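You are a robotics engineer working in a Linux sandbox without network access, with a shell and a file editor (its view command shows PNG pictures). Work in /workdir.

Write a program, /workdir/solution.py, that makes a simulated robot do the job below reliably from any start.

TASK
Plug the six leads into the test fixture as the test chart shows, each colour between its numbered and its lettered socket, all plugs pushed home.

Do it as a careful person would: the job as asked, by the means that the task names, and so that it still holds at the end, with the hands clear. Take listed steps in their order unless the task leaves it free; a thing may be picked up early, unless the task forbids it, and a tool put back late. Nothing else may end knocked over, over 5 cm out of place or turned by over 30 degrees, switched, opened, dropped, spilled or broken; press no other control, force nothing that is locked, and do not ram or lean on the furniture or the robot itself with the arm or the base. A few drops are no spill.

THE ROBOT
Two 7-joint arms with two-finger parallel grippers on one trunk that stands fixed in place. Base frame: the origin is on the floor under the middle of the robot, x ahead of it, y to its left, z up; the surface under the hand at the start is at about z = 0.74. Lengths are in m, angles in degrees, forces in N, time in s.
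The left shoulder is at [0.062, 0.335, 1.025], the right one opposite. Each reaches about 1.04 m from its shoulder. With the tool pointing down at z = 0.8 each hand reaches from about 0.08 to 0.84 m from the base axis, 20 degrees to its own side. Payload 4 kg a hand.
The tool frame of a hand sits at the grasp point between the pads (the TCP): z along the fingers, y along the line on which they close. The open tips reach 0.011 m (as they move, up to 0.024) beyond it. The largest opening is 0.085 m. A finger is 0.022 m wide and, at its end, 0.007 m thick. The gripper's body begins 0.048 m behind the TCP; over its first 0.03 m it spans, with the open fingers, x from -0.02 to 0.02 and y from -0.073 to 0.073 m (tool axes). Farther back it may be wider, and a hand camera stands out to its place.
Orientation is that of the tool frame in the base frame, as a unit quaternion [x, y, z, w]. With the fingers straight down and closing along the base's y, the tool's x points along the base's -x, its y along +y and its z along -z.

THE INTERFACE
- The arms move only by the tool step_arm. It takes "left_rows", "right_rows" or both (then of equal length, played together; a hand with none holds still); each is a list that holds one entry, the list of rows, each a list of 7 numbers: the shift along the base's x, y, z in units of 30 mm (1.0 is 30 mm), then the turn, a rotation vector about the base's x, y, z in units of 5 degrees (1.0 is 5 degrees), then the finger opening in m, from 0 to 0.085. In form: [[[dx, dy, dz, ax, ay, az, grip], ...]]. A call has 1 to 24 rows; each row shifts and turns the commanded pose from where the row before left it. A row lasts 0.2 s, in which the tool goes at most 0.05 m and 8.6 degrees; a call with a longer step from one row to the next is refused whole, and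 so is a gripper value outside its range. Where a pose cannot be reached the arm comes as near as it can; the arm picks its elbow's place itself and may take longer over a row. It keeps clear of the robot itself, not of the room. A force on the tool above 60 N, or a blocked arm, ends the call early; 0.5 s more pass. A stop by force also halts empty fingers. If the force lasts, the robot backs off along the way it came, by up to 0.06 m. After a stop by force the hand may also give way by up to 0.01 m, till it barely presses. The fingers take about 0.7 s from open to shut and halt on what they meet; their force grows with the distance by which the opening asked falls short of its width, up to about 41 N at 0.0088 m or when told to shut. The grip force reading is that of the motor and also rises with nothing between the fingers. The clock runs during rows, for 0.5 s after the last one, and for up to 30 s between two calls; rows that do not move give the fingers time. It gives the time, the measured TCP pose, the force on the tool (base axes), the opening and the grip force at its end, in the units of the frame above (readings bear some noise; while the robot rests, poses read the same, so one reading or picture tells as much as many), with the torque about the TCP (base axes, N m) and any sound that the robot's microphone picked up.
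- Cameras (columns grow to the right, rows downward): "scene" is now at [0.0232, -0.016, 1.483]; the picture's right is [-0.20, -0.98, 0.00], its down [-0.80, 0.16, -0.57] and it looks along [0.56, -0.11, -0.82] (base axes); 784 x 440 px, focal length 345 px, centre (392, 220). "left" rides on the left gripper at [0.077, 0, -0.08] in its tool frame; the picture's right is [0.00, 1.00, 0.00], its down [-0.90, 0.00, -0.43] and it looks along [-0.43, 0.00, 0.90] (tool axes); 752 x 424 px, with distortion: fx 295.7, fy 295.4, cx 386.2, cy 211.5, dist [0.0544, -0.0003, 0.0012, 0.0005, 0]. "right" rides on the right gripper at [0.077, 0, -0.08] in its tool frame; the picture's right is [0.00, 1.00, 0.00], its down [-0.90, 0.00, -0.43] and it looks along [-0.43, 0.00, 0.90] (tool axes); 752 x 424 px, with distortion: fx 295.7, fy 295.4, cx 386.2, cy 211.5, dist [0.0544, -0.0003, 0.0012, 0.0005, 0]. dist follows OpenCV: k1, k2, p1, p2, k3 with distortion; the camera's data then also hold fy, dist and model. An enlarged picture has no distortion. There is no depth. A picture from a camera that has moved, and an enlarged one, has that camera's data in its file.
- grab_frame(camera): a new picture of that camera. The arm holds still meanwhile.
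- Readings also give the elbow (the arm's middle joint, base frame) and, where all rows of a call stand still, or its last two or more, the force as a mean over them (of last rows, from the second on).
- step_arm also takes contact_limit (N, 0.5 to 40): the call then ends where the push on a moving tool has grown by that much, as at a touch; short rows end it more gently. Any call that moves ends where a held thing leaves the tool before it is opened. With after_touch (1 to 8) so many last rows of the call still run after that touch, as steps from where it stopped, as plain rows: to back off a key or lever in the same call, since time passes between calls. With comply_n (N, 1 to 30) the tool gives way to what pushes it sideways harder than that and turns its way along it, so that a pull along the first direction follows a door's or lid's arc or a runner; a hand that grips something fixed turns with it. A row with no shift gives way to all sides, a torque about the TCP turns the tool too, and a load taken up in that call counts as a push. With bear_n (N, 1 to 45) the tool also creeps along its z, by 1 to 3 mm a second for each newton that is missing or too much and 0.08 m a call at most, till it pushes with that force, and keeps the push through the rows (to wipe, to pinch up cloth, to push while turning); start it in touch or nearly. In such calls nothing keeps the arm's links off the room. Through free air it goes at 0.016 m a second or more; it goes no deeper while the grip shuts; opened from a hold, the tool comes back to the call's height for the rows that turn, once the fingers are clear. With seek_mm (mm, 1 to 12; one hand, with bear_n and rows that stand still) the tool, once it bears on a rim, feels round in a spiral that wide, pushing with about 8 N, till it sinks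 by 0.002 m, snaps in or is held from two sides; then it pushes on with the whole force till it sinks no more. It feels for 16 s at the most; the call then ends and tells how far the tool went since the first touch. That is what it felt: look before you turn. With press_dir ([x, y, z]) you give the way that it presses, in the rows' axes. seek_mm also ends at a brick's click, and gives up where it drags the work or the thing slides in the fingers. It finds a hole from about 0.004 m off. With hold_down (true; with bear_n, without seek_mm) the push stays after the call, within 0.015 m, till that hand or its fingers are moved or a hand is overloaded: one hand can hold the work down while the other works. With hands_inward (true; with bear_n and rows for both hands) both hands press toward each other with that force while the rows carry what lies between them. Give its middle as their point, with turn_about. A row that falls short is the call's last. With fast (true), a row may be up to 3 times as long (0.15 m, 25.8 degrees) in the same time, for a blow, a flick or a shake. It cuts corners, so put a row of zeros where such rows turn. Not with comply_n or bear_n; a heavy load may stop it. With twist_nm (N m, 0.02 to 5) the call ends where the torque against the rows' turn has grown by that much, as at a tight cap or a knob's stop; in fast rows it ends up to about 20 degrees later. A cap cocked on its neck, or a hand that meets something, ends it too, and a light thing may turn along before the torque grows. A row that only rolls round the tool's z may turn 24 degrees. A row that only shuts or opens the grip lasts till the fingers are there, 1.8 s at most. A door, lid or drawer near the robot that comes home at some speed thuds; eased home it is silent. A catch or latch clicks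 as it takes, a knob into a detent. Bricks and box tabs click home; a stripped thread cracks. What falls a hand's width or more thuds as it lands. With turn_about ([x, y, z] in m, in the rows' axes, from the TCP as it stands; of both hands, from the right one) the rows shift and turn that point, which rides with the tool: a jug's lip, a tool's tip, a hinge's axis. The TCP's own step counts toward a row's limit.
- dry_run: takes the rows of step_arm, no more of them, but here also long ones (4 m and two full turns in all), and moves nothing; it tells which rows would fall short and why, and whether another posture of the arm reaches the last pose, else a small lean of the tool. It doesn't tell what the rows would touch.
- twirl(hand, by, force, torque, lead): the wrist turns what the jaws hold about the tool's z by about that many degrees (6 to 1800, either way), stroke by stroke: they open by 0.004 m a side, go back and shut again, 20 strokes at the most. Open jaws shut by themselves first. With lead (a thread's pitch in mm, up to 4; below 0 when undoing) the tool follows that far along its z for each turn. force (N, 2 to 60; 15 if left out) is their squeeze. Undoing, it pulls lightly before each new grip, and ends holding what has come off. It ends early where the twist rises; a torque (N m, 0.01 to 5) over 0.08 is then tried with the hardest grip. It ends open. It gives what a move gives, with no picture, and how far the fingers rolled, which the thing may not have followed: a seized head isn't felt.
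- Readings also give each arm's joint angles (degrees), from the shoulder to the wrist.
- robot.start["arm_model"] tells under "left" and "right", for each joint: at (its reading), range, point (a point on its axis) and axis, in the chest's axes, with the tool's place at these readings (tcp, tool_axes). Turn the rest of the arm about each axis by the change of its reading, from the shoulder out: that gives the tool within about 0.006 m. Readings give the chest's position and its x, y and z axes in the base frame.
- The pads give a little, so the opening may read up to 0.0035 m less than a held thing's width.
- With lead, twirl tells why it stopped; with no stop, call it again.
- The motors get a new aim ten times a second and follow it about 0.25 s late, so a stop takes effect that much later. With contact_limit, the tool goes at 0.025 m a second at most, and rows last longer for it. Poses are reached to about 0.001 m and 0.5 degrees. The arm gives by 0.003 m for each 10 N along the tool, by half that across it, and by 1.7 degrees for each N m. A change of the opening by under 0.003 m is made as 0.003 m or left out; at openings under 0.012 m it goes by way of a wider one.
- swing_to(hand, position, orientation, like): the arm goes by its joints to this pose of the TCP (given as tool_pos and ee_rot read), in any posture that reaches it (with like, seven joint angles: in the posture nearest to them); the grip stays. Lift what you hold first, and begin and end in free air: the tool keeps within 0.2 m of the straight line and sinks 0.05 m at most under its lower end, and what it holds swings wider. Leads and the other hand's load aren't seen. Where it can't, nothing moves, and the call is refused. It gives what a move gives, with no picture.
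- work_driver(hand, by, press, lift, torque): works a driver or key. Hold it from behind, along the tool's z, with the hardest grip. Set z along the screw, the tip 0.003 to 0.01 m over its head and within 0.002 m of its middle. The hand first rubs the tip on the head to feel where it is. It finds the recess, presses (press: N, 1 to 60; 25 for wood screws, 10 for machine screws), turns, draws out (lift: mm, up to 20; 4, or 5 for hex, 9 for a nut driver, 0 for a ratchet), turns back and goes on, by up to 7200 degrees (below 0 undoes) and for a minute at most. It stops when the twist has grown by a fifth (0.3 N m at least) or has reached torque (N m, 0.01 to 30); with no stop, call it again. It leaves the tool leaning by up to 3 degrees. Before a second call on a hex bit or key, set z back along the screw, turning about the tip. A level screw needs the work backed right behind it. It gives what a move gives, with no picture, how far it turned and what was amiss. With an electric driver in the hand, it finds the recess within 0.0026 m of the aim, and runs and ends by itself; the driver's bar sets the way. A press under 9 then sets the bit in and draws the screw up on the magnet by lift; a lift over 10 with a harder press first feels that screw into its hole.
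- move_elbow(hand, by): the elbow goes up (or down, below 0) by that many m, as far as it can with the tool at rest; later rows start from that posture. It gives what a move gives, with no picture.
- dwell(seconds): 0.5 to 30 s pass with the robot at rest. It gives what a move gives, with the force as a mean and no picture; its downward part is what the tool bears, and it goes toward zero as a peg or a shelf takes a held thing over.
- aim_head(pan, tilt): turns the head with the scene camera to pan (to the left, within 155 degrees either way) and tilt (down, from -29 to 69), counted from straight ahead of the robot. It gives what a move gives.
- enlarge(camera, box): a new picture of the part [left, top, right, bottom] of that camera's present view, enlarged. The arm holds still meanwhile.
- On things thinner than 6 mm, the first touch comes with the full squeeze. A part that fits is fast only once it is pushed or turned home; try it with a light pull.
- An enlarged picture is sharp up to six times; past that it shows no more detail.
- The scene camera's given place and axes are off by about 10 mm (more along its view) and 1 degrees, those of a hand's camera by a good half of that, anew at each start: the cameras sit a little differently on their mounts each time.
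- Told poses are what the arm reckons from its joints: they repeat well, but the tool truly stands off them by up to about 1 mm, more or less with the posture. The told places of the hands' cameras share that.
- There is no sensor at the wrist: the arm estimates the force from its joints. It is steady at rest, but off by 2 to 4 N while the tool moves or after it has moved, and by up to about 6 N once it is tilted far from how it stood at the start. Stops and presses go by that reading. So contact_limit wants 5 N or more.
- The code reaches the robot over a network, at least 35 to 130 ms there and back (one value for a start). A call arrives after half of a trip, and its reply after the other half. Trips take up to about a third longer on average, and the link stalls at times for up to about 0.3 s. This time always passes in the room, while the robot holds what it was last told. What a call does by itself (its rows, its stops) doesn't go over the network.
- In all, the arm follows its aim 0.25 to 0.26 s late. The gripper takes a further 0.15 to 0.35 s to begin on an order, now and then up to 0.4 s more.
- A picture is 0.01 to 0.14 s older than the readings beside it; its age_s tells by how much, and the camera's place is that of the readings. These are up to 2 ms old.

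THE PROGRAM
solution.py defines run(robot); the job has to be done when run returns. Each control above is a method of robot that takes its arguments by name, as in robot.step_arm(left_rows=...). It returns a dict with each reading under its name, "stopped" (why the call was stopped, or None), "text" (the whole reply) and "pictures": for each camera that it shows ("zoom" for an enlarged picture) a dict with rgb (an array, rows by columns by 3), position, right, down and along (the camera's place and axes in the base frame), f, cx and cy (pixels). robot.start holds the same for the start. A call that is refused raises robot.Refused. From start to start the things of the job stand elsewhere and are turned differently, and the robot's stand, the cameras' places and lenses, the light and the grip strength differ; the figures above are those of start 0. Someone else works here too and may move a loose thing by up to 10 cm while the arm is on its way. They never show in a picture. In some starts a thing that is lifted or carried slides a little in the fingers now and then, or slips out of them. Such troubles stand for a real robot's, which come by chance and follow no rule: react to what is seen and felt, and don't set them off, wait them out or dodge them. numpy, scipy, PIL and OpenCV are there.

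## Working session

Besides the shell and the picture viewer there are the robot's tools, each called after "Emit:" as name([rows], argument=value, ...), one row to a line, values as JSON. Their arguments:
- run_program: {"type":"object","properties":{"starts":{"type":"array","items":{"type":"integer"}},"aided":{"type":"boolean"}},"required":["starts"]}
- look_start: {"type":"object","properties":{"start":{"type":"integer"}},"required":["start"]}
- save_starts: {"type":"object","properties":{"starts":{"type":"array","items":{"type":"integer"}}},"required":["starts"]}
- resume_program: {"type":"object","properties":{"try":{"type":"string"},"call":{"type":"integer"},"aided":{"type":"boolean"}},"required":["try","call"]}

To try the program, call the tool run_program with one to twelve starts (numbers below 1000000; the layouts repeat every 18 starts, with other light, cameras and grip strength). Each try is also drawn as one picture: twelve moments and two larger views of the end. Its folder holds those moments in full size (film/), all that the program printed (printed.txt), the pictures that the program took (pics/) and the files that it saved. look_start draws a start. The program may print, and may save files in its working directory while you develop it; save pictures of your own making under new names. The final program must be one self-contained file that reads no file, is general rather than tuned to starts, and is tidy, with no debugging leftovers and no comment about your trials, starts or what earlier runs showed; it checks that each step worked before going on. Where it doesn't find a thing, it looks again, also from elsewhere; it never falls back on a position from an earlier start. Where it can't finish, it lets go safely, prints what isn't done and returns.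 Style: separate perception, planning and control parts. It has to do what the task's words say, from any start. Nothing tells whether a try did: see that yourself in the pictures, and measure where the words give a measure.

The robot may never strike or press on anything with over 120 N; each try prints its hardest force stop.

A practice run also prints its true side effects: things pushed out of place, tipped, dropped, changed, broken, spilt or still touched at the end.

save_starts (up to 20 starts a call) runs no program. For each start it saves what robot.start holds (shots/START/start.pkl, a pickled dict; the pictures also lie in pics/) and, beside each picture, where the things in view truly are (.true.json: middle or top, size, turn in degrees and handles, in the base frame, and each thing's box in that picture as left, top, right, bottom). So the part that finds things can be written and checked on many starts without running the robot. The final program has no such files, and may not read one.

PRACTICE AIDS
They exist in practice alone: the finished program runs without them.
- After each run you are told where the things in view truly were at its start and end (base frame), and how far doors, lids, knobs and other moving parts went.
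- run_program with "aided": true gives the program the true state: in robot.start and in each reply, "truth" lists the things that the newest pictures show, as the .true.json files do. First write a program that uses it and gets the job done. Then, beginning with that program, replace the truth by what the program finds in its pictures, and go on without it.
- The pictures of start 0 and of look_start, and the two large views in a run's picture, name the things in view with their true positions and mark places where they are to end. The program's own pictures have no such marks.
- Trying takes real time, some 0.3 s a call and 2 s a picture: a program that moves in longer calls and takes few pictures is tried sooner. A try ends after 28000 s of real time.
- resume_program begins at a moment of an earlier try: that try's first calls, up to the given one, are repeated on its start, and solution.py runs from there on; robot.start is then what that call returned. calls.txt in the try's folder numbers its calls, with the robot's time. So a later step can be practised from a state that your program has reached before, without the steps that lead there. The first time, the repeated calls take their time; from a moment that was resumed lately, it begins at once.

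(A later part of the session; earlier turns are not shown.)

```bash
cd /workdir && cat src/10_model.py src/20_camera.py src/40_leads.py
```

```text
"""Plug the six test leads into the fixture as the test chart shows.

The parts, in order: the sizes of things, perception, planning, control, and the job itself.
Lengths are in m and angles in degrees; points are in the robot's base frame unless said otherwise.
"""
from collections import Counter
from contextlib import suppress
from dataclasses import dataclass, replace
from itertools import product

import cv2
import numpy as np
from scipy import ndimage
from scipy.optimize import least_squares, linear_sum_assignment
from scipy.spatial.transform import Rotation

# ======================================================================================
# Sizes and shapes
# ======================================================================================

COLOURS = ("red", "orange", "yellow", "blue", "white", "black")
TWO_PIN, BARREL = KINDS = ("two-pin", "barrel")
HANDS = ("left", "right")
SIDE = {"left": 1, "right": -1}
UP = np.array([0.0, 0.0, 1.0])

# The fixture's frame: origin amid the row of sockets, x into the face, y to the left.
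NUMBERS, LETTERS = "123456", "ABCDEF"
SOCKET_Y = dict(zip(NUMBERS + LETTERS, np.r_[0.265 - 0.045 * np.arange(6), -0.040 - 0.045 * np.arange(6)]))
PATCHES = np.array([[0.0, 0.9875 * y, -0.0005] for y in SOCKET_Y.values()])  # printed round the sockets
PATCH_SIZE = (0.0296, 0.0254)
PANEL_TINT = np.array([1.0, 1.01, 0.945])
SOCKET_HEIGHT = 0.05
FIXTURE_HALF_WIDTH, FIXTURE_DEPTH, FIXTURE_HEIGHT = 0.31, 0.11, 0.115
ROUGH_BENCH_Z = 0.74

# A plug's frame: origin amid its body, x toward the pins.
BODY_HALF_LENGTH, BODY_HALF_HEIGHT = 0.013, 0.0065
BODY_WIDTH = {TWO_PIN: 0.0194, BARREL: 0.013}
PIN_LENGTH = {TWO_PIN: 0.0105, BARREL: 0.0085}
SLEEVE_END = -0.023
CORD_RADIUS, CORD_LENGTH = 0.002, 0.55
HOME_X, PROUD_X = -0.013, -0.019  # a plug's origin in the fixture's frame: pushed home, and only set in

FINGER_TIP = 0.024  # beyond the TCP, at the narrow openings used here
FINGER_HALF_WIDTH, FINGER_THICKNESS = 0.011, 0.007
WIDE_OPEN = 0.085


def axes(yaw=0.0, pitch=0.0, roll=0.0):
    """The axes of a thing that heads `yaw` to the left, with its nose raised by `pitch`."""
    return Rotation.from_euler("ZYX", [yaw, -pitch, roll], degrees=True).as_matrix()


def wrap(angle):
    return (angle + 180.0) % 360.0 - 180.0


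def bearing(vector):
    return np.degrees(np.arctan2(vector[1], vector[0]))


@dataclass(frozen=True, eq=False)
class Frame:
    """A place with a heading. For a hand: the middle of its finger tips, which point along -z."""
    origin: np.ndarray
    yaw: float = 0.0
    pitch: float = 0.0
    roll: float = 0.0

    @classmethod
    def of(cls, origin, matrix, near_yaw=0.0):
        yaw, nose_down, roll = Rotation.from_matrix(matrix).as_euler("ZYX", degrees=True)
        return cls(np.asarray(origin, float), near_yaw + wrap(yaw - near_yaw), -nose_down, roll)

    @property
    def axes(self):
        return axes(self.yaw, self.pitch, self.roll)

    @property
    def angles(self):
        return np.array([self.yaw, self.pitch, self.roll])

    def outer(self, points):
        return self.origin + np.asarray(points, float) @ self.axes.T

    def inner(self, points):
        return (np.asarray(points, float) - self.origin) @ self.axes

    def carry(self, other):
        """The frame `other`, given in this one, as seen from outside."""
        return Frame.of(self.outer(other.origin), self.axes @ other.axes, self.yaw + other.yaw)

    def relate(self, other):
        """The frame `other` as seen from this one."""
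        return Frame.of(self.inner(other.origin), self.axes.T @ other.axes)

    def shifted(self, by):
        return replace(self, origin=self.origin + by)


def round_part(*rings, y=0.0):
    """Corner points of a turned part along x, from its (x, radius) rings."""
    turn = np.linspace(0, 2 * np.pi, 24, endpoint=False)
    return np.vstack([np.c_[np.full(24, x), y + r * np.cos(turn), r * np.sin(turn)] for x, r in rings])


def box_part(xs, ys, zs):
    return np.array(list(product(xs, ys, zs)), float)


def bevelled_body():
    half = np.array([BODY_HALF_LENGTH, BODY_WIDTH[TWO_PIN] / 2, BODY_HALF_HEIGHT])
    insets = [(0, 0.0017, 0.0012), (0.0012, 0, 0.0017), (0.0012, 0.0017, 0)]
    return np.vstack([box_part(*np.outer(half - inset, (-1, 1))) for inset in insets])


BODY = {TWO_PIN: bevelled_body(),
        BARREL: round_part((-0.013, 0.0057), (-0.012, 0.0065), (0.012, 0.0065), (0.013, 0.0057))}
PINS = {TWO_PIN: [round_part((0.013, 0.0014), (0.0235, 0.0014), y=y) for y in (-0.0045, 0.0045)],
        BARREL: [round_part((0.013, 0.0026), (0.0215, 0.0024))]}
SLEEVE = round_part((-0.013, 0.0044), (SLEEVE_END, 0.003))
CORD_STUB = round_part((SLEEVE_END, CORD_RADIUS), (-0.036, CORD_RADIUS))


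@dataclass(frozen=True, eq=False)
class Plug:
    colour: str
    kind: str
    frame: Frame
    quality: float = 1.0

    @property
    def name(self):
        return self.colour, self.kind


class Setback(Exception):
    """A step did not work out; the text tells what was seen or felt."""


# ======================================================================================
# Perception: pictures
# ======================================================================================

class View:
    """A picture with its camera, corrected for how the camera really sits on its mount."""

    def __init__(self, picture, mount=np.zeros(6), balance=np.ones(3)):
        told = Rotation.from_matrix(np.array([picture[k] for k in ("right", "down", "along")]).T)
        self.picture, self.balance = picture, balance
        self.centre = picture["position"] + told.apply(mount[:3])
        self.axes = (told * Rotation.from_rotvec(mount[3:])).as_matrix()
        self.focal = np.array([picture["f"], picture.get("fy", picture["f"])])
        self.middle = np.array([picture["cx"], picture["cy"]]) - 0.5
        self.size = np.array(picture["rgb"].shape[1::-1])

    @property
    def rgb(self):
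        return np.float32(np.minimum(self.picture["rgb"] * self.balance, 255 * self.balance.min()))

    def project(self, points):
        local = (np.asarray(points, float) - self.centre) @ self.axes
        x, y = (local[..., i] / np.maximum(local[..., 2], 1e-3) for i in (0, 1))
        if "dist" in self.picture:
            k1, k2, p1, p2, k3 = self.picture["dist"]
            r2 = np.minimum(x * x + y * y, 4.0)
            gain = 1 + r2 * (k1 + r2 * (k2 + r2 * k3))
            x, y = (x * gain + 2 * p1 * x * y + p2 * (r2 + 2 * x * x),
                    y * gain + 2 * p2 * x * y + p1 * (r2 + 2 * y * y))
        return np.stack([x, y], -1) * self.focal + self.middle

    def shows(self, pixels):
        return np.all((pixels >= 0) & (pixels <= self.size - 1), axis=-1)

    def scale_at(self, point):
        """Pixels per m."""
        return self.focal[0] / np.linalg.norm(point - self.centre)

    def cast(self, points, z):
        """Where the lines of sight through these points meet the level z."""
        sight = np.asarray(points) - self.centre
        return self.centre + sight * (z - self.centre[2]) / np.minimum(sight[..., 2:], -1e-3)

    def ground(self, z):
        """What each pixel of an enlarged picture shows of the level z."""
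        columns, rows = np.meshgrid(*map(np.arange, self.size))
        slopes = (np.dstack([columns, rows]) - self.middle) / self.focal
        return self.cast(self.centre + self.axes[:, 2] + slopes @ self.axes[:, :2].T, z)


class Sheet:
    """A grid on a frame's xy plane, drawn with x upward and y to the left."""

    def __init__(self, frame, x_range, y_range, step):
        self.frame, self.step = frame, step
        self.corner = np.array([y_range[1], x_range[1]])
        self.shape = tuple(int(round((high - low) / step)) + 1 for low, high in (x_range, y_range))

    @classmethod
    def square(cls, frame, half, step):
        return cls(frame, (-half, half), (-half, half), step)

    def point(self, cells):
        """The place of (column, row)."""
        y, x = np.moveaxis(self.corner - np.asarray(cells) * self.step, -1, 0)
        return self.frame.outer(np.stack([x, y, np.zeros_like(x)], -1))

    def cell(self, points):
        return (self.corner - self.frame.inner(points)[..., 1::-1]) / self.step

    def points(self):
        return self.point(np.stack(np.meshgrid(np.arange(self.shape[1]), np.arange(self.shape[0])), -1))

    def paint(self, view):
        """The view's picture laid onto the grid, and which cells it covers."""
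        pixels = view.project(self.points())
        return look_up(view.rgb, pixels), view.shows(pixels)


def look_up(image, pixels):
    """The image's values at a two-dimensional array of (column, row)."""
    return cv2.remap(image, pixels.astype(np.float32), None, cv2.INTER_LINEAR, borderMode=cv2.BORDER_REPLICATE)


def ramp(value, zero, one):
    return np.clip((value - zero) / (one - zero), 0.0, 1.0)


def blobs(mask):
    """(left, top, width, height, area, column, row) of each connected part of a mask."""
    _, _, stats, middles = cv2.connectedComponentsWithStats(mask.astype(np.uint8))
    return np.c_[stats, middles][1:]


def fill_hulls(shape, outlines):
    """A mask of the convex hulls round several sets of (column, row)."""
    mask = np.zeros(shape, np.uint8)
    for cells in outlines:
        hull = cv2.convexHull(np.round(np.clip(cells, -4000, 4000) * 16).astype(np.int32))
        cv2.fillConvexPoly(mask, hull, 1, shift=4)
    return mask


def grow(mask, cells):
    return cv2.dilate(mask.astype(np.uint8), cv2.getStructuringElement(cv2.MORPH_ELLIPSE, (2 * cells + 1,) * 2))


# ======================================================================================
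# Perception: the fixture, and the cameras' mounts
# ======================================================================================

def bench_frame(fixture, height=0.0):
    return fixture.shifted((height - SOCKET_HEIGHT) * UP)


def find_fixture(view):
    """The fixture's frame to a few cm, from its long blue top; None if that is not in view."""
    sheet = Sheet(Frame((ROUGH_BENCH_Z + FIXTURE_HEIGHT) * UP), (0.3, 1.15), (-0.85, 0.85), 0.005)
    rgb, seen = sheet.paint(view)
    blue = (ramp((rgb[..., 2] - rgb[..., :2].max(-1)) / (rgb[..., 2] + 10), 0.05, 0.2) * seen).astype(np.float32)
    corners = box_part((-FIXTURE_DEPTH / 2, FIXTURE_DEPTH / 2), (-FIXTURE_HALF_WIDTH, FIXTURE_HALF_WIDTH), (0,))
    stencil = Sheet(Frame(np.zeros(3)), (-0.3, 0.3), (-0.36, 0.36), sheet.step)
    best_score, best = 0.4, None
    for yaw in np.arange(-30.0, 30.5, 1.0):
        top = fill_hulls(stencil.shape, [stencil.cell(corners @ axes(yaw).T)])
        score = cv2.filter2D(blue, -1, (2.0 * top - grow(top, 5)) / top.sum(), borderType=cv2.BORDER_CONSTANT)
        _, peak, _, cell = cv2.minMaxLoc(score)
        if peak > best_score:
            middle = Frame(sheet.point(cell), yaw)
            best_score = peak
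            best = Frame(middle.outer([-FIXTURE_DEPTH / 2, 0, SOCKET_HEIGHT - FIXTURE_HEIGHT]), yaw)
    return best


def face_sheet(fixture, heights, step):
    """A grid on the fixture's face, upright."""
    return Sheet(replace(fixture, pitch=90.0), heights, (-0.35, 0.35), step)


def find_patches(view, fixture):
    """{index: pixel} of the dark patches round the sockets, given roughly where the fixture is."""
    sheet = face_sheet(fixture, (-0.06, 0.06), 0.0005)
    rgb, seen = sheet.paint(view)
    grey = cv2.GaussianBlur(rgb.mean(-1), (0, 0), 1.0)
    panel = cv2.morphologyEx(grey, cv2.MORPH_CLOSE, np.ones((1, 101)))
    dark = ndimage.binary_fill_holes(grey < 0.6 * panel)
    dark = cv2.morphologyEx(dark.astype(np.uint8), cv2.MORPH_OPEN, np.ones((13, 13)))
    cells = []
    for left, top, width, height, area, column, row in blobs(dark):
        sized = np.all(np.abs(np.array([width, height]) * sheet.step / PATCH_SIZE - 1) < 0.22)
        whole = seen[max(int(top) - 3, 0):int(top + height) + 3, max(int(left) - 3, 0):int(left + width) + 3].all()
        if sized and whole and area > 0.85 * width * height:
            cells.append((column, row))
    if len(cells) < 4:
        return {}
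    points = sheet.point(cells)
    _, ys, zs = fixture.inner(points).T
    scale, shift = (a.ravel() for a in np.meshgrid(np.arange(0.84, 1.16, 0.005), np.arange(-0.05, 0.05, 0.001)))
    gaps = np.abs((ys.mean() + np.outer(scale, ys - ys.mean()) + shift[:, None])[..., None] - PATCHES[:, 1])
    cost = (np.minimum(gaps.min(-1) / 0.006, 1) ** 2).sum(-1) + (shift / 0.05) ** 2 + ((scale - 1) / 0.2) ** 2
    gaps = gaps[cost.argmin()]
    fitting = (gaps.min(-1) < 0.006) & (np.abs(zs - np.median(zs)) < 0.012)
    return dict(zip(gaps.argmin(-1)[fitting], view.project(points[fitting])))


def calibrate(pictures, fixture, doubt):
    """The mount of the camera that took these pictures, and the fixture's frame as it sees it.

    `doubt` is how far `fixture` may be off in x, y, z and yaw. Also gives the error left, in pixels.
    """
    spread = np.r_[[0.007] * 3, [0.012] * 3, doubt]

    def unpack(state):
        change = state * spread
        return change[:6], Frame(fixture.origin + change[6:9], fixture.yaw + change[9])

    def errors(state):
        mount, frame = unpack(state)
        return np.concatenate([(View(picture, mount).project(frame.outer(PATCHES[list(found)]))
                                - list(found.values())).ravel() for picture, found in sightings])

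    state = np.zeros(10)
    for count in (1, len(pictures), len(pictures)):
        mount, frame = unpack(state)
        depths = (0.0, 0.025, -0.025) if count == 1 else (0.0,)
        sightings = [(picture, max((find_patches(View(picture, mount), frame.shifted(depth * frame.axes[:, 0]))
                                    for depth in depths), key=len)) for picture in pictures[:count]]
        sightings = [(picture, found) for picture, found in sightings if len(found) >= 4]
        if sightings:
            state = least_squares(lambda s: np.r_[errors(s), s], state, loss="soft_l1").x
    if len(sightings) < 0.6 * len(pictures):
        return (*unpack(state), np.inf)
    return (*unpack(state), np.percentile(np.abs(errors(state)), 85))


def colour_balance(view, fixture):
    """Gains for red, green and blue that give the fixture's face its own warm grey."""
    sheet = Sheet(replace(fixture, pitch=90.0), (0.02, 0.05), (-0.02, 0.02), 0.001)
    panel = np.median(sheet.paint(view)[0].reshape(-1, 3), axis=0) / PANEL_TINT
    return panel.mean() / panel



# ======================================================================================
# Perception: the leads
# ======================================================================================

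MAT = len(COLOURS)  # the share of the bench's green mat follows those of the colours


def colour_shares(rgb):
    """How surely each pixel has each lead's colour, and how surely it is the mat."""
    vivid = vivid_shares(rgb)
    plain = 1 - vivid.sum(-1).clip(0, 1)
    red, green, blue = np.moveaxis(cv2.GaussianBlur(rgb, (0, 0), 0.7), -1, 0)
    excess, light = green - 0.6 * red - 0.4 * blue, rgb.mean(-1)
    greenness = excess / (green + 5)
    surely_mat = (plain > 0.9) & (greenness > 0.06) & (light > 20)
    mat = (ramp(greenness / local_level(greenness, surely_mat, 50), 0.38, 0.62) * ramp(blue / (green + 5), 1.05, 1.0)
           * ramp((excess + 2) / (ndimage.maximum_filter(excess * surely_mat, 5) + 2), 0.35, 0.6))
    bright = ramp(light / local_level(light, surely_mat, 75), 0.95, 1.25)
    return np.float32(np.dstack([vivid, plain[..., None] * np.dstack([(1 - mat) * bright, (1 - mat) * (1 - bright), mat])]))


def local_level(value, mask, percentile):
    """A percentile of the masked values round each pixel."""
    size = tuple(np.array(value.shape[::-1]) // 16 + 1)
    weight, total = (cv2.resize(np.float32(a), size, interpolation=cv2.INTER_AREA) for a in (mask, value * mask))
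    if weight.max() <= 0.5:
        return np.full_like(value, max(value.mean(), 0.25))
    nearest = ndimage.distance_transform_edt(weight <= 0.5, return_distances=False, return_indices=True)
    level = ndimage.percentile_filter((total / np.maximum(weight, 0.5))[tuple(nearest)], percentile, 11)
    return cv2.resize(level, value.shape[::-1])


class Sight:
    """An enlarged view sorted into colours; the fixture and what lies off the mat are left blank."""

    def __init__(self, view, fixture, mat_edge=-np.inf):
        self.view = view
        self.shares = colour_shares(view.rgb)
        bench = bench_frame(fixture)
        ground = view.ground(bench.origin[2])
        x, y, _ = np.moveaxis(bench.inner(ground), -1, 0)
        under_plugs = bench.inner(view.cast(ground, fixture.origin[2] - BODY_HALF_HEIGHT))[..., 0] > -0.028
        hidden = np.where(np.abs(y) < FIXTURE_HALF_WIDTH + 0.02, (x > -0.003) | under_plugs, x > 0.03)
        self.blank = hidden | (x < mat_edge)
        self.shares[hidden] = 0
        self.shares[self.blank, COLOURS.index("white"):] = 0

    def at(self, points):
        pixels = self.view.project(points)
        return look_up(self.shares, pixels) * self.view.shows(pixels)[..., None]


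def plug_parts(kind):
    return [BODY[kind], SLEEVE, CORD_STUB]


def silhouette(plug, shape, to_cells, slack):
    """Weights for the inside of a plug's coloured parts and for a band round them; `slack` is 1 mm in cells."""
    def draw(parts):
        return fill_hulls(shape, [to_cells(plug.frame.outer(part)) for part in parts])

    whole = draw(plug_parts(plug.kind))
    band = grow(whole, 4 * slack) > grow(whole | draw(PINS[plug.kind]), slack)
    return np.float32(1 - grow(1 - whole, slack)), 1.5 * np.float32(band)


def spot_plugs(sight, sheet, colour):
    """The plugs of one colour that may lie on a sheet, each with how well its shape matches."""
    def evidence(grid):
        shares = sight.at(grid.points())
        own = shares[..., COLOURS.index(colour)]
        return own, own - 1.5 * shares[..., MAT]

    bulk = cv2.GaussianBlur(evidence(sheet)[1], (0, 0), 0.003 / sheet.step)
    plugs = []
    for _ in range(6):
        _, peak, _, cell = cv2.minMaxLoc(bulk)
        if peak < 0.2:
            break
        cv2.circle(bulk, cell, int(0.014 / sheet.step), -1, cv2.FILLED)
        spot = Frame(sheet.point(cell))
        stencil, window, shifts = (Sheet.square(spot, half, 0.001) for half in (0.044, 0.058, 0.014))
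        own, gain = evidence(window)

        def match(kind, yaw):
            inside, band = silhouette(Plug(colour, kind, Frame(spot.origin, yaw)), stencil.shape,
                                      lambda points: stencil.cell(sight.view.cast(points, spot.origin[2])), 1)
            score = cv2.matchTemplate(gain, inside, cv2.TM_CCORR) - cv2.matchTemplate(own, band, cv2.TM_CCORR)
            _, best, _, shift = cv2.minMaxLoc(score / inside.sum())
            return Plug(colour, kind, Frame(shifts.point(shift), yaw), best)

        plugs += [max((match(kind, yaw) for yaw in np.arange(-180.0, 180.0, 7.5)), key=lambda plug: plug.quality)
                  for kind in KINDS]
    return plugs


def best_ends(plugs, kinds):
    """The most convincing choice of at most one plug of each kind, no two in the same place."""
    def worth(choice):
        if len(choice) == 2 and np.linalg.norm(choice[0].frame.origin - choice[1].frame.origin) < 0.014:
            return -1.0
        return sum((plug.quality - 0.15) * BODY_WIDTH[plug.kind] for plug in choice)

    options = [[None] + [plug for plug in plugs if plug.kind == kind] for kind in kinds]
    return max(([plug for plug in choice if plug] for choice in product(*options)), key=worth)


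def outline(view, plug):
    """Points of a plug that lie on its outline in a view, and the outline's outward normals there."""
    parts = plug_parts(plug.kind) + PINS[plug.kind]
    pixels = [view.project(plug.frame.outer(part)) for part in parts]
    points, normals = [], []
    for index in (0, 1):
        order = cv2.convexHull(np.float32(pixels[index]), returnPoints=False).ravel()
        order = np.r_[order, order[0]]
        sides = np.diff(pixels[index][order], axis=0)
        lengths = np.linalg.norm(sides, axis=1)
        place = np.interp(np.arange(0, lengths.sum() - 1, 3.0), np.r_[0, lengths.cumsum()], np.arange(len(order)))
        side, share = place.astype(int), place[:, None] % 1
        on_rim = parts[index][order[side]] * (1 - share) + parts[index][order[side + 1]] * share
        others = grow(fill_hulls(view.size[::-1], pixels[:index] + pixels[index + 1:]), 2)
        free = look_up(others, view.project(plug.frame.outer(on_rim))[None])[0] == 0
        points.append(on_rim[free])
        normals.append((sides[:, ::-1] * (1, -1) / lengths[:, None])[side][free])
    return np.vstack(points), np.vstack(normals)


def find_edges(sight, plug, search):
    """Where, near a plug's outline, its colour gives way to the mat: (plug points, normals, pixels)."""
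    points, normals = outline(sight.view, plug)
    pixels = sight.view.project(plug.frame.outer(points))
    span = search * sight.view.scale_at(plug.frame.origin)
    offsets = np.arange(-span - 6, span + 3, 0.5)
    probes = pixels[:, None] + offsets[:, None] * normals[:, None]
    shares = look_up(sight.shares, probes)
    rise = ndimage.correlate1d(shares[..., MAT], np.r_[-np.arange(1, 5), 0, np.arange(4, 0, -1)] / 10, mode="nearest")
    behind = ndimage.correlate1d(shares[..., COLOURS.index(plug.colour)], np.r_[np.ones(12), np.zeros(13)] / 12)
    strength = rise * ramp(behind, 0.1, 0.3) * sight.view.shows(probes) * (np.abs(offsets) <= span)
    best = (strength - 0.2 * np.abs(offsets) / span).argmax(-1)
    found = strength[np.arange(len(best)), best] > 0.45
    return points[found], normals[found], (pixels + offsets[best, None] * normals)[found]


def fit_plug(sights, plug, doubt):
    """The plug moved so that its outline fits all sights; `doubt` is how far off its place and angles may be."""
    def moved(state):
        change = state[:6] * doubt
        return replace(plug, frame=Frame(plug.frame.outer(change[:3]), *(plug.frame.angles + change[3:])))

    def errors(state):
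        frame = moved(state).frame
        gaps = [((pixels - sight.view.project(frame.outer(points))) * normals).sum(-1) - state[6]
                for sight, (points, normals, pixels) in zip(sights, edges)]
        gaps = np.concatenate(gaps)
        return np.r_[0.3 * np.sign(gaps) * np.sqrt(4 * np.log1p(gaps ** 2 / 4)), state]

    state = np.zeros(7)  # the last is how many pixels the colour bleeds past the outline
    for search in (0.006, 0.004, 0.0025, 0.0015, 0.001):
        edges = [find_edges(sight, moved(state), search) for sight in sights]
        state = least_squares(errors, state, max_nfev=15).x
    plug = moved(state)
    return replace(plug, quality=min(shape_match(sight, plug) for sight in sights))


def shape_match(sight, plug):
    """Near 1 where a plug's colour fills its silhouette and no more."""
    slack = round(0.001 * sight.view.scale_at(plug.frame.origin))
    inside, band = silhouette(plug, sight.blank.shape, sight.view.project, slack)
    own = sight.shares[..., COLOURS.index(plug.colour)]
    return ((inside * (own - 1.5 * sight.shares[..., MAT])).sum() - (band * own).sum()) / max(inside.sum(), 1)


def settled(plug, bench_z):
    """A measured plug, taken to lie flat on the bench as far as it does not clearly lie otherwise."""
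    frame = plug.frame
    pitch = frame.pitch * ramp(abs(frame.pitch), 2, 4)
    roll = frame.roll * ramp(abs(frame.roll), 5, 9) * (plug.kind == TWO_PIN)
    lowest = (BODY[plug.kind] @ axes(0, pitch, roll)[2]).min()
    gap = frame.origin[2] + lowest - bench_z
    z = bench_z - lowest + gap * ramp(gap, 0.0015, 0.003)
    return replace(plug, frame=Frame(np.r_[frame.origin[:2], z], frame.yaw, pitch, roll))
```

```bash
cd /workdir && cat src/45_bench.py src/50_plan.py src/55_grasp.py
```

```text
# ======================================================================================
# Perception: what lies round the plugs
# ======================================================================================

CORD_CONE = round_part((SLEEVE_END, 0.004), (-0.065, 0.014))  # where a plug's own cord runs at first


def thick_part(mask, cells):
    return cv2.morphologyEx(np.uint8(mask), cv2.MORPH_OPEN, cv2.getStructuringElement(cv2.MORPH_ELLIPSE, (cells, cells)))


def find_clutter(sights, plug, bench_z):
    """The top of whatever lies near a plug, a point for each square mm, as far as the sights agree on it."""
    sheet = Sheet.square(Frame(np.r_[plug.frame.origin[:2], bench_z]), 0.09, 0.001)
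    points = sheet.points()
    beliefs = []  # of each pixel: 0 for the mat, 1 for a thing, between them where it can't be told
    for sight in sights:
        def draw(*parts):
            return fill_hulls(sight.blank.shape, [sight.view.project(plug.frame.outer(part)) for part in parts])

        own = draw(BODY[plug.kind], SLEEVE, *PINS[plug.kind])
        own |= draw(CORD_CONE) & grow(sight.shares[..., COLOURS.index(plug.colour)] > 0.5, 2)
        beliefs.append(np.float32(np.where(sight.blank | grow(own, 3), 0.5, sight.shares[..., MAT] < 0.5)))

    def filled(height):
        pixels = [sight.view.project(points + height * UP) for sight in sights]
        votes = np.array([np.where(sight.view.shows(at), look_up(belief, at), 0.5)
                          for sight, belief, at in zip(sights, beliefs, pixels)])
        return thick_part((votes.min(0) > 0.25) & (votes.mean(0) > 0.74), 3)

    low = filled(CORD_RADIUS)
    flat_cords = grow(low > grow(thick_part(low, 11), 2), 1)
    for sight, belief in zip(sights, beliefs):
        belief[look_up(flat_cords, sheet.cell(sight.view.ground(bench_z + CORD_RADIUS))) > 0] *= 0.5
    top = 2 * CORD_RADIUS * low
    for height in np.arange(0.006, 0.062, 0.003):
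        top[filled(height) > 0] = height + CORD_RADIUS
    return (points + top[..., None] * UP)[top > 0]


def find_mat_edge(sight, fixture):
    """How far toward the robot the mat reaches, as an x of the fixture's frame."""
    sheet = Sheet(bench_frame(fixture), (-0.6, -0.15), (-0.4, 0.4), 0.002)
    seen = sight.view.shows(sight.view.project(sheet.points()))
    bare = sight.at(sheet.points())[..., MAT].sum(1) <= 0.4 * seen.sum(1)
    return -0.146 - sheet.step * np.r_[bare, True].argmax()


class Layout:
    """Where the wanted plugs lie on the bench, and where there is room."""

    def __init__(self, sights, fixture, mat_edge, wanted):
        self.sheet = Sheet(bench_frame(fixture, BODY_HALF_HEIGHT), (mat_edge - 0.03, 0.03), (-0.56, 0.56), 0.001)
        shares = np.max([sight.at(self.sheet.points()) for sight in sights], axis=0)
        self.taken, self.blank = shares[..., MAT] < 0.6, shares.sum(-1) < 0.3
        self.colours = cv2.GaussianBlur(shares, (0, 0), 1.6)[..., :MAT].argmax(-1)
        self.plugs = {}
        for colour in {colour for colour, _ in wanted}:
            spotted = [plug for sight in sights for plug in spot_plugs(sight, self.sheet, colour)]
            for plug in best_ends(spotted, [kind for kind in KINDS if (colour, kind) in wanted]):
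                self.plugs[plug.name] = plug

    def lead(self, colour):
        return self.taken & ~self.blank & (self.colours == COLOURS.index(colour))

    def room_for(self, colour, frames):
        """For each frame, how far from other things a plug of this colour would lie there."""
        others = thick_part(self.taken > grow(self.lead(colour), 2), 2)
        room = np.float32(ndimage.distance_transform_edt(1 - others) * self.sheet.step)
        spine = box_part((-0.014, -0.006, 0.0), (0,), (0,))
        return look_up(room, self.sheet.cell([frame.outer(spine) for frame in frames])).min(-1)

    def times_crossed(self, colour):
        """How often other leads seem to lie over this one."""
        off_mat = self.blank & (self.sheet.frame.inner(self.sheet.points())[..., 0] < -0.1)
        pieces, _ = ndimage.label(grow(self.lead(colour), 1) | off_mat)
        return max(int((np.bincount(pieces[self.lead(colour)]) > 120).sum()) - 1, 0)


EMPTY, PROUD, HOME = "empty", "proud", "home"


def socket_state(view, unused, fixture, socket):
    """Whether a socket holds a plug and how deep, by how it differs from a view of it `unused`."""
    y, half = SOCKET_Y[socket], 0.007 if socket in NUMBERS else 0.004
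    back = Sheet(fixture.shifted(BODY_HALF_HEIGHT * UP), (-0.028, -0.02), (y - 0.005, y + 0.005), 0.001)
    now, before = (back.paint(v)[0] for v in (view, unused))
    if (np.abs(now - before).max(-1) > 0.25 * before.max()).mean() < 0.55:
        return EMPTY
    rims = Sheet(replace(fixture, pitch=90.0), (-0.001, 0.003), (y - half, y + half), 0.0005)
    now, before = (rims.paint(v)[0].mean(-1).ravel() for v in (view, unused))
    return PROUD if np.corrcoef(now, before)[0, 1] > 0.5 and now.mean() < 1.8 * before.mean() else HOME

# ======================================================================================
# Planning: where the arms can go
# ======================================================================================

CAMERA_PLACE = np.array([-0.078, 0.0, 0.103])  # a hand's camera, in the hand's Frame
CAMERA_SIGHT = np.array([0.43, 0.0, -0.903])
PARK_POSTURE = (-32, 15, 0, 100, 0, 65, 140)


def park_pose(hand):
    return Frame(np.array([0.4, 0.55 * SIDE[hand], 0.98]), 70.0 * SIDE[hand])


class Reach:
    """Which poses one arm can take with its elbow up.

    The last joint's stops lie about where the hand heads straight away from the shoulder, so from
    there a hand can turn nearly all the way round to its own side, but only a little to the other.
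    """

    def __init__(self, start, hand):
        model = start["arm_model"][hand]
        shoulder, elbow, wrist = np.array(model["point"])[[1, 3, 5]]
        self.hand, self.side = hand, SIDE[hand]
        self.shoulder = start["chest position"] + shoulder
        self.upper, self.lower = np.linalg.norm(elbow - shoulder), np.linalg.norm(wrist - elbow)
        self.hand_length = np.linalg.norm(model["tcp"] - wrist) + FINGER_TIP

    def span(self, pose):
        return pose.outer(self.hand_length * UP) - self.shoulder

    def wound(self, pose):
        """The same pose, with its yaw counted as this arm would come to it."""
        middle = bearing(self.span(pose)) + 150.0 * self.side
        return replace(pose, yaw=middle + wrap(pose.yaw - middle))

    def allows(self, *poses, spare=0.008):
        return all(self.allows_one(pose, spare) for pose in poses)

    def allows_one(self, pose, spare):
        span = self.span(pose)
        length = np.linalg.norm(span)
        if not 0.3 < length < self.upper + self.lower - spare or span[0] < 0.14:
            return False
        bend = np.degrees(np.arccos((length ** 2 + self.lower ** 2 - self.upper ** 2) / (2 * length * self.lower)))
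        turn = pose.yaw - bearing(span)
        turn += wrap(-bearing(span @ pose.axes) - turn)
        return 8.0 - 0.6 * min(bend, 60.0) <= self.side * turn <= 335.0


def looking_pose(target, distance, yaw, pitch, roll=0.0):
    """The hand pose whose camera looks straight at a target."""
    return Frame(target - axes(yaw, pitch, roll) @ (CAMERA_PLACE + distance * CAMERA_SIGHT), yaw, pitch, roll)


def calibration_poses(reach, fixture):
    """Poses that show the sockets with the hand turned in many ways."""
    poses = []
    for distance, yaw, pitch, roll in [(0.27, 0, 45, 0), (0.22, 35, 35, 0), (0.21, 15, 25, 20), (0.23, 5, 12, 0),
                                       (0.21, 0, 25, -20), (0.22, -25, 35, 0), (0.19, 0, 42, 0)]:
        choices = (looking_pose(fixture.outer([0, reach.side * y, 0]), distance,
                                fixture.yaw + reach.side * yaw, pitch, reach.side * roll)
                   for y in np.arange(0.04, 0.25, 0.02))
        poses += [pose for pose in choices if reach.allows(pose)][:1]
    return poses


def close_look_poses(reach, fixture, target):
    """Poses that show a place on the bench from steeply above and from behind it on both sides."""
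    poses = []
    for offset, pitch in [((-0.05, 0.0, 0.24), 3.0), ((-0.11, 0.06, 0.19), 10.0), ((-0.11, -0.06, 0.19), 10.0)]:
        for back, yaw in product(np.arange(0.0, 0.13, 0.02), (10.0, 30.0)):
            yaw = fixture.yaw + reach.side * yaw
            camera = target + fixture.axes @ (np.array(offset) + back * np.array([-0.7, 0.7 * reach.side, 0.0]))
            pose = Frame(camera - axes(yaw, pitch + 100 * back) @ CAMERA_PLACE, yaw, pitch + 100 * back)
            if reach.allows(pose):
                poses.append(pose)
                break
    return poses



# ======================================================================================
# Planning: grasps, places and the order of the plugs
# ======================================================================================

TRAVEL_HEIGHT = 0.085  # of the finger tips over the bench: above the cords of seated plugs
HAND_TIERS = np.array([  # height over the tips, extent ahead, behind, and to each side of the opening
    [0.000, 0.011, 0.011, 0.007], [0.012, 0.011, 0.011, 0.014], [0.036, 0.011, 0.011, 0.020],
    [0.037, 0.0195, 0.0195, 0.022], [0.070, 0.020, 0.020, 0.058], [0.085, 0.022, 0.100, 0.060],
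    [0.110, 0.040, 0.105, 0.060]])


@dataclass(frozen=True, eq=False)
class Grasp:
    pose: Frame
    opening: float  # on the way down
    widths: tuple  # between which the fingers should come to rest
    cost: float


def grasp_at(plug, along, pitch, lift, gap, cost, turn=0.0):
    """A grasp `along` a plug's axis from the middle of its body, the tips `lift` over its underside."""
    on_body = along + FINGER_HALF_WIDTH > -BODY_HALF_LENGTH
    width = BODY_WIDTH[plug.kind] if on_body else 0.009
    height = lift + FINGER_HALF_WIDTH * np.sin(np.radians(abs(pitch))) - BODY_HALF_HEIGHT
    pose = plug.frame.carry(Frame(np.array([along, 0.0, height]), turn, pitch))
    return Grasp(pose, width + 2 * gap, (width - 0.002 if on_body else 0.001, width + 0.0015), cost)


def plugging_grasps(plug):
    """Grasps that leave the fingers clear of the fixture when the plug is home."""
    return [grasp_at(plug, along - back, pitch, lift, gap, cost + 1200 * back + 1500 * lift - 1200 * gap)
            for (pitch, along, cost), back, lift, gap
            in product([(12, -0.005, 0), (19, -0.005, 2), (26, -0.004, 5), (3, -0.0095, 6)],
                       (0.0, 0.004), (0.001, 0.0045), (0.005, 0.0025))
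            if pitch < 15 or back + lift < 0.002 or (plug.kind == TWO_PIN and pitch < 20)
            if pitch < 5 or lift < 0.002 or plug.kind == TWO_PIN]


def pressing_grasps(plug):
    """Grasps for a plug that is already set into its socket; the later ones can push harder."""
    return [grasp_at(plug, -0.005, pitch, lift, 0.005, 0.0) for pitch, lift in ((12, 0.0005), (19, 0.0), (26, -0.001), (33, -0.002))]


def shifting_grasps(plug):
    """Grasps that are good enough to move a plug about, by its body, its sleeve or its cord."""
    return [grasp_at(plug, along, pitch, 0.0006, gap, 100 * abs(along + 0.003) + 0.1 * abs(pitch) - 1000 * gap + turn / 60,
                     turn)
            for along, pitch, gap, turn in product((0.014, 0.006, -0.003, -0.016, -0.028, -0.038, -0.048),
                                                   (0, 15, 30, -15), (0.005, 0.0025), (0, 180))
            if along > -0.03 or abs(pitch) < 20]


def snag_area(grasp, clutter):
    """How many square mm of other things the fingers would pinch or, counted for less, come down on."""
    x, y, z = Frame(grasp.pose.origin, grasp.pose.yaw).inner(clutter).T
    slope = np.tan(np.radians(grasp.pose.pitch))
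    lean = np.minimum(z, 0.035) * slope
    met = ((np.abs(x + lean / 2) < FINGER_HALF_WIDTH + 0.001 + np.abs(lean) / 2) & (z > x * slope)
           & (np.abs(y) < grasp.opening / 2 + FINGER_THICKNESS + 0.001))
    trodden = (np.abs(y) > grasp.opening / 2 + 0.001) & (z < 0.004)
    return (met * np.where(trodden, 0.25, 1.0)).sum()


def hand_meets(pose, opening, points, margin=0.003):
    x, y, z = pose.inner(points).T
    ahead, behind, aside = (np.interp(z + margin, HAND_TIERS[:, 0], extent) + margin for extent in HAND_TIERS.T[1:])
    return bool(((z > -margin) & (x < ahead) & (x > -behind) & (np.abs(y) < opening / 2 + aside)).any())


class Planner:
    """Decides which plug comes next, which hand takes it, how, and where to."""

    def __init__(self, reach, fixture, chart, seated):
        self.reach, self.fixture, self.chart, self.seated = reach, fixture, chart, seated
        self.bench = bench_frame(fixture)

    def raised(self, pose, height=TRAVEL_HEIGHT):
        return replace(pose, origin=np.r_[pose.origin[:2], self.bench.origin[2] + height])

    def seat(self, name, x=HOME_X):
        """A plug's frame in line with its socket, within the fixture's frame."""
        return Frame(np.array([x, SOCKET_Y[self.chart[name]], 0.0]))

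    def set_in(self, name, fixture):
        """A plug as it stands in its socket before it is pushed home."""
        return Plug(*name, fixture.carry(self.seat(name, PROUD_X)))

    def showing_pose(self, hand, name):
        """A pose before a plug's socket in which the hand's camera has the mat behind the plug."""
        poses = [self.raised(self.fixture.carry(replace(self.seat(name, x), pitch=pitch)))
                 for x, pitch in ((-0.145, 0.0), (-0.18, 4.0), (-0.22, 9.0))]
        return next((pose for pose in poses if self.reach[hand].allows(pose)), poses[-1])

    def obstacles(self):
        """Points of the fixture and of the seated plugs, with the space under them."""
        ys = np.arange(-FIXTURE_HALF_WIDTH - 0.02, FIXTURE_HALF_WIDTH + 0.021, 0.006)
        parts = [box_part((0.0,), ys, np.arange(0.0, FIXTURE_HEIGHT + 0.005, 0.008)),
                 box_part(np.arange(0.0, FIXTURE_DEPTH, 0.015), ys[::3], (0.06, FIXTURE_HEIGHT + 0.005))]
        parts += [box_part(np.arange(-0.032, 0, 0.008), self.seat(name).origin[1] + np.array([-0.009, 0.0, 0.009]),
                           np.arange(0.002, 0.06, 0.008)) for name in self.seated]
        return self.bench.outer(np.vstack(parts))

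    def workable(self, hand, grasps):
        """Those of the grasps that a hand can come down to, with the wrist wound as it has to be."""
        reach, obstacles = self.reach[hand], self.obstacles()
        for grasp in grasps:
            pose = reach.wound(grasp.pose)
            if reach.allows(pose, self.raised(pose)) and not hand_meets(pose, grasp.opening, obstacles):
                yield replace(grasp, pose=pose)

    def ways_in(self, hand, plug, grasps=None):
        """The grasps with which a hand can take a plug all the way into its socket."""
        for grasp in self.workable(hand, grasps or plugging_grasps(plug)):
            home = self.fixture.carry(self.seat(plug.name)).carry(plug.frame.relate(grasp.pose))
            pushed = home.shifted(0.02 * self.fixture.axes[:, 0])
            if abs(grasp.pose.yaw - home.yaw) < 185 and self.reach[hand].allows(pushed, self.raised(home)):
                yield grasp

    def hands_for(self, plug):
        """The hands that can do something with a plug: those that can plug it in, else those that can shift it."""
        def strain(hand):
            return sum(np.linalg.norm(self.reach[hand].span(frame))
                       for frame in (plug.frame, self.fixture.carry(self.seat(plug.name))))

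        able = ([hand for hand in HANDS if any(self.ways_in(hand, plug))]
                or [hand for hand in HANDS if any(self.workable(hand, shifting_grasps(plug)))])
        return sorted(able, key=strain)

    def other_end(self, plug, layout):
        """Where the other plug of a lead is, if that is known."""
        name = plug.colour, KINDS[plug.kind == TWO_PIN]
        if name in self.seated:
            return self.fixture.outer(self.seat(name).origin)
        return layout.plugs[name].frame.origin if name in layout.plugs else None

    def resting_pose(self, hand, plug, grasp, layout):
        """The hand pose that lays a held plug on a free place from which it can be plugged in."""
        xs, ys = np.arange(-0.26, -0.095, 0.01), np.arange(-0.42, 0.42, 0.01)
        frames = [self.bench.carry(Frame(np.array([x, y, BODY_HALF_HEIGHT]))) for x, y in product(xs, ys)]
        places = np.array([frame.origin for frame in frames])
        goal = self.fixture.outer(self.seat(plug.name, -0.11).origin)
        cost = (np.linalg.norm(places - plug.frame.origin, axis=1) + 0.6 * np.linalg.norm(places - goal, axis=1)
                - 15 * np.minimum(layout.room_for(plug.colour, frames), 0.03))
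        other = self.other_end(plug, layout)
        if other is not None:
            apart = np.linalg.norm(places - other, axis=1)
            cost += 3 * np.maximum(apart - 0.75 * CORD_LENGTH, 0) + 10 * np.maximum(0.06 - apart, 0)
        hold = plug.frame.relate(grasp.pose)
        fallback = None
        for index in np.argsort(cost):
            there = replace(plug, frame=frames[index])
            for laying in self.workable(hand, [replace(grasp, pose=there.frame.carry(hold))]):
                if abs(laying.pose.yaw - grasp.pose.yaw) < 200:
                    fallback = fallback or laying.pose
                    if self.surely_pluggable(there):
                        return laying.pose
        return fallback

    def surely_pluggable(self, plug):
        """Whether a plug could be plugged in from here even if its cord pulled it aside a little."""
        strays = [replace(plug, frame=plug.frame.carry(Frame(np.array([0.0, y, 0.0]), 500 * y))) for y in (-0.025, 0.025)]
        return any(all(any(self.ways_in(hand, stray, [grasp_at(stray, -0.005, 19, 0.001, 0.005, 0)])) for stray in strays)
                   for hand in HANDS)

    def bother(self, plug, layout):
        """How much speaks against taking this plug now."""
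        place, socket = self.bench.inner(plug.frame.origin), self.seat(plug.name).origin
        cost = 2.0 * ramp(layout.room_for(plug.colour, [plug.frame])[0] - BODY_WIDTH[plug.kind] / 2, 0.008, 0.0)
        cost += 0.6 * min(layout.times_crossed(plug.colour), 3) - 2.0 * place[0] + 0.5 * (1 - plug.quality)
        cost += 2.0 * abs(socket[1] - place[1])
        other = self.other_end(plug, layout)
        if any(colour == plug.colour for colour, _ in self.seated):
            cost -= 2.5
        elif other is not None:
            other = self.bench.inner(other)
            cost += 2.0 * ((socket[1] - other[1]) * (place[1] - other[1]) < 0)
        return cost
```

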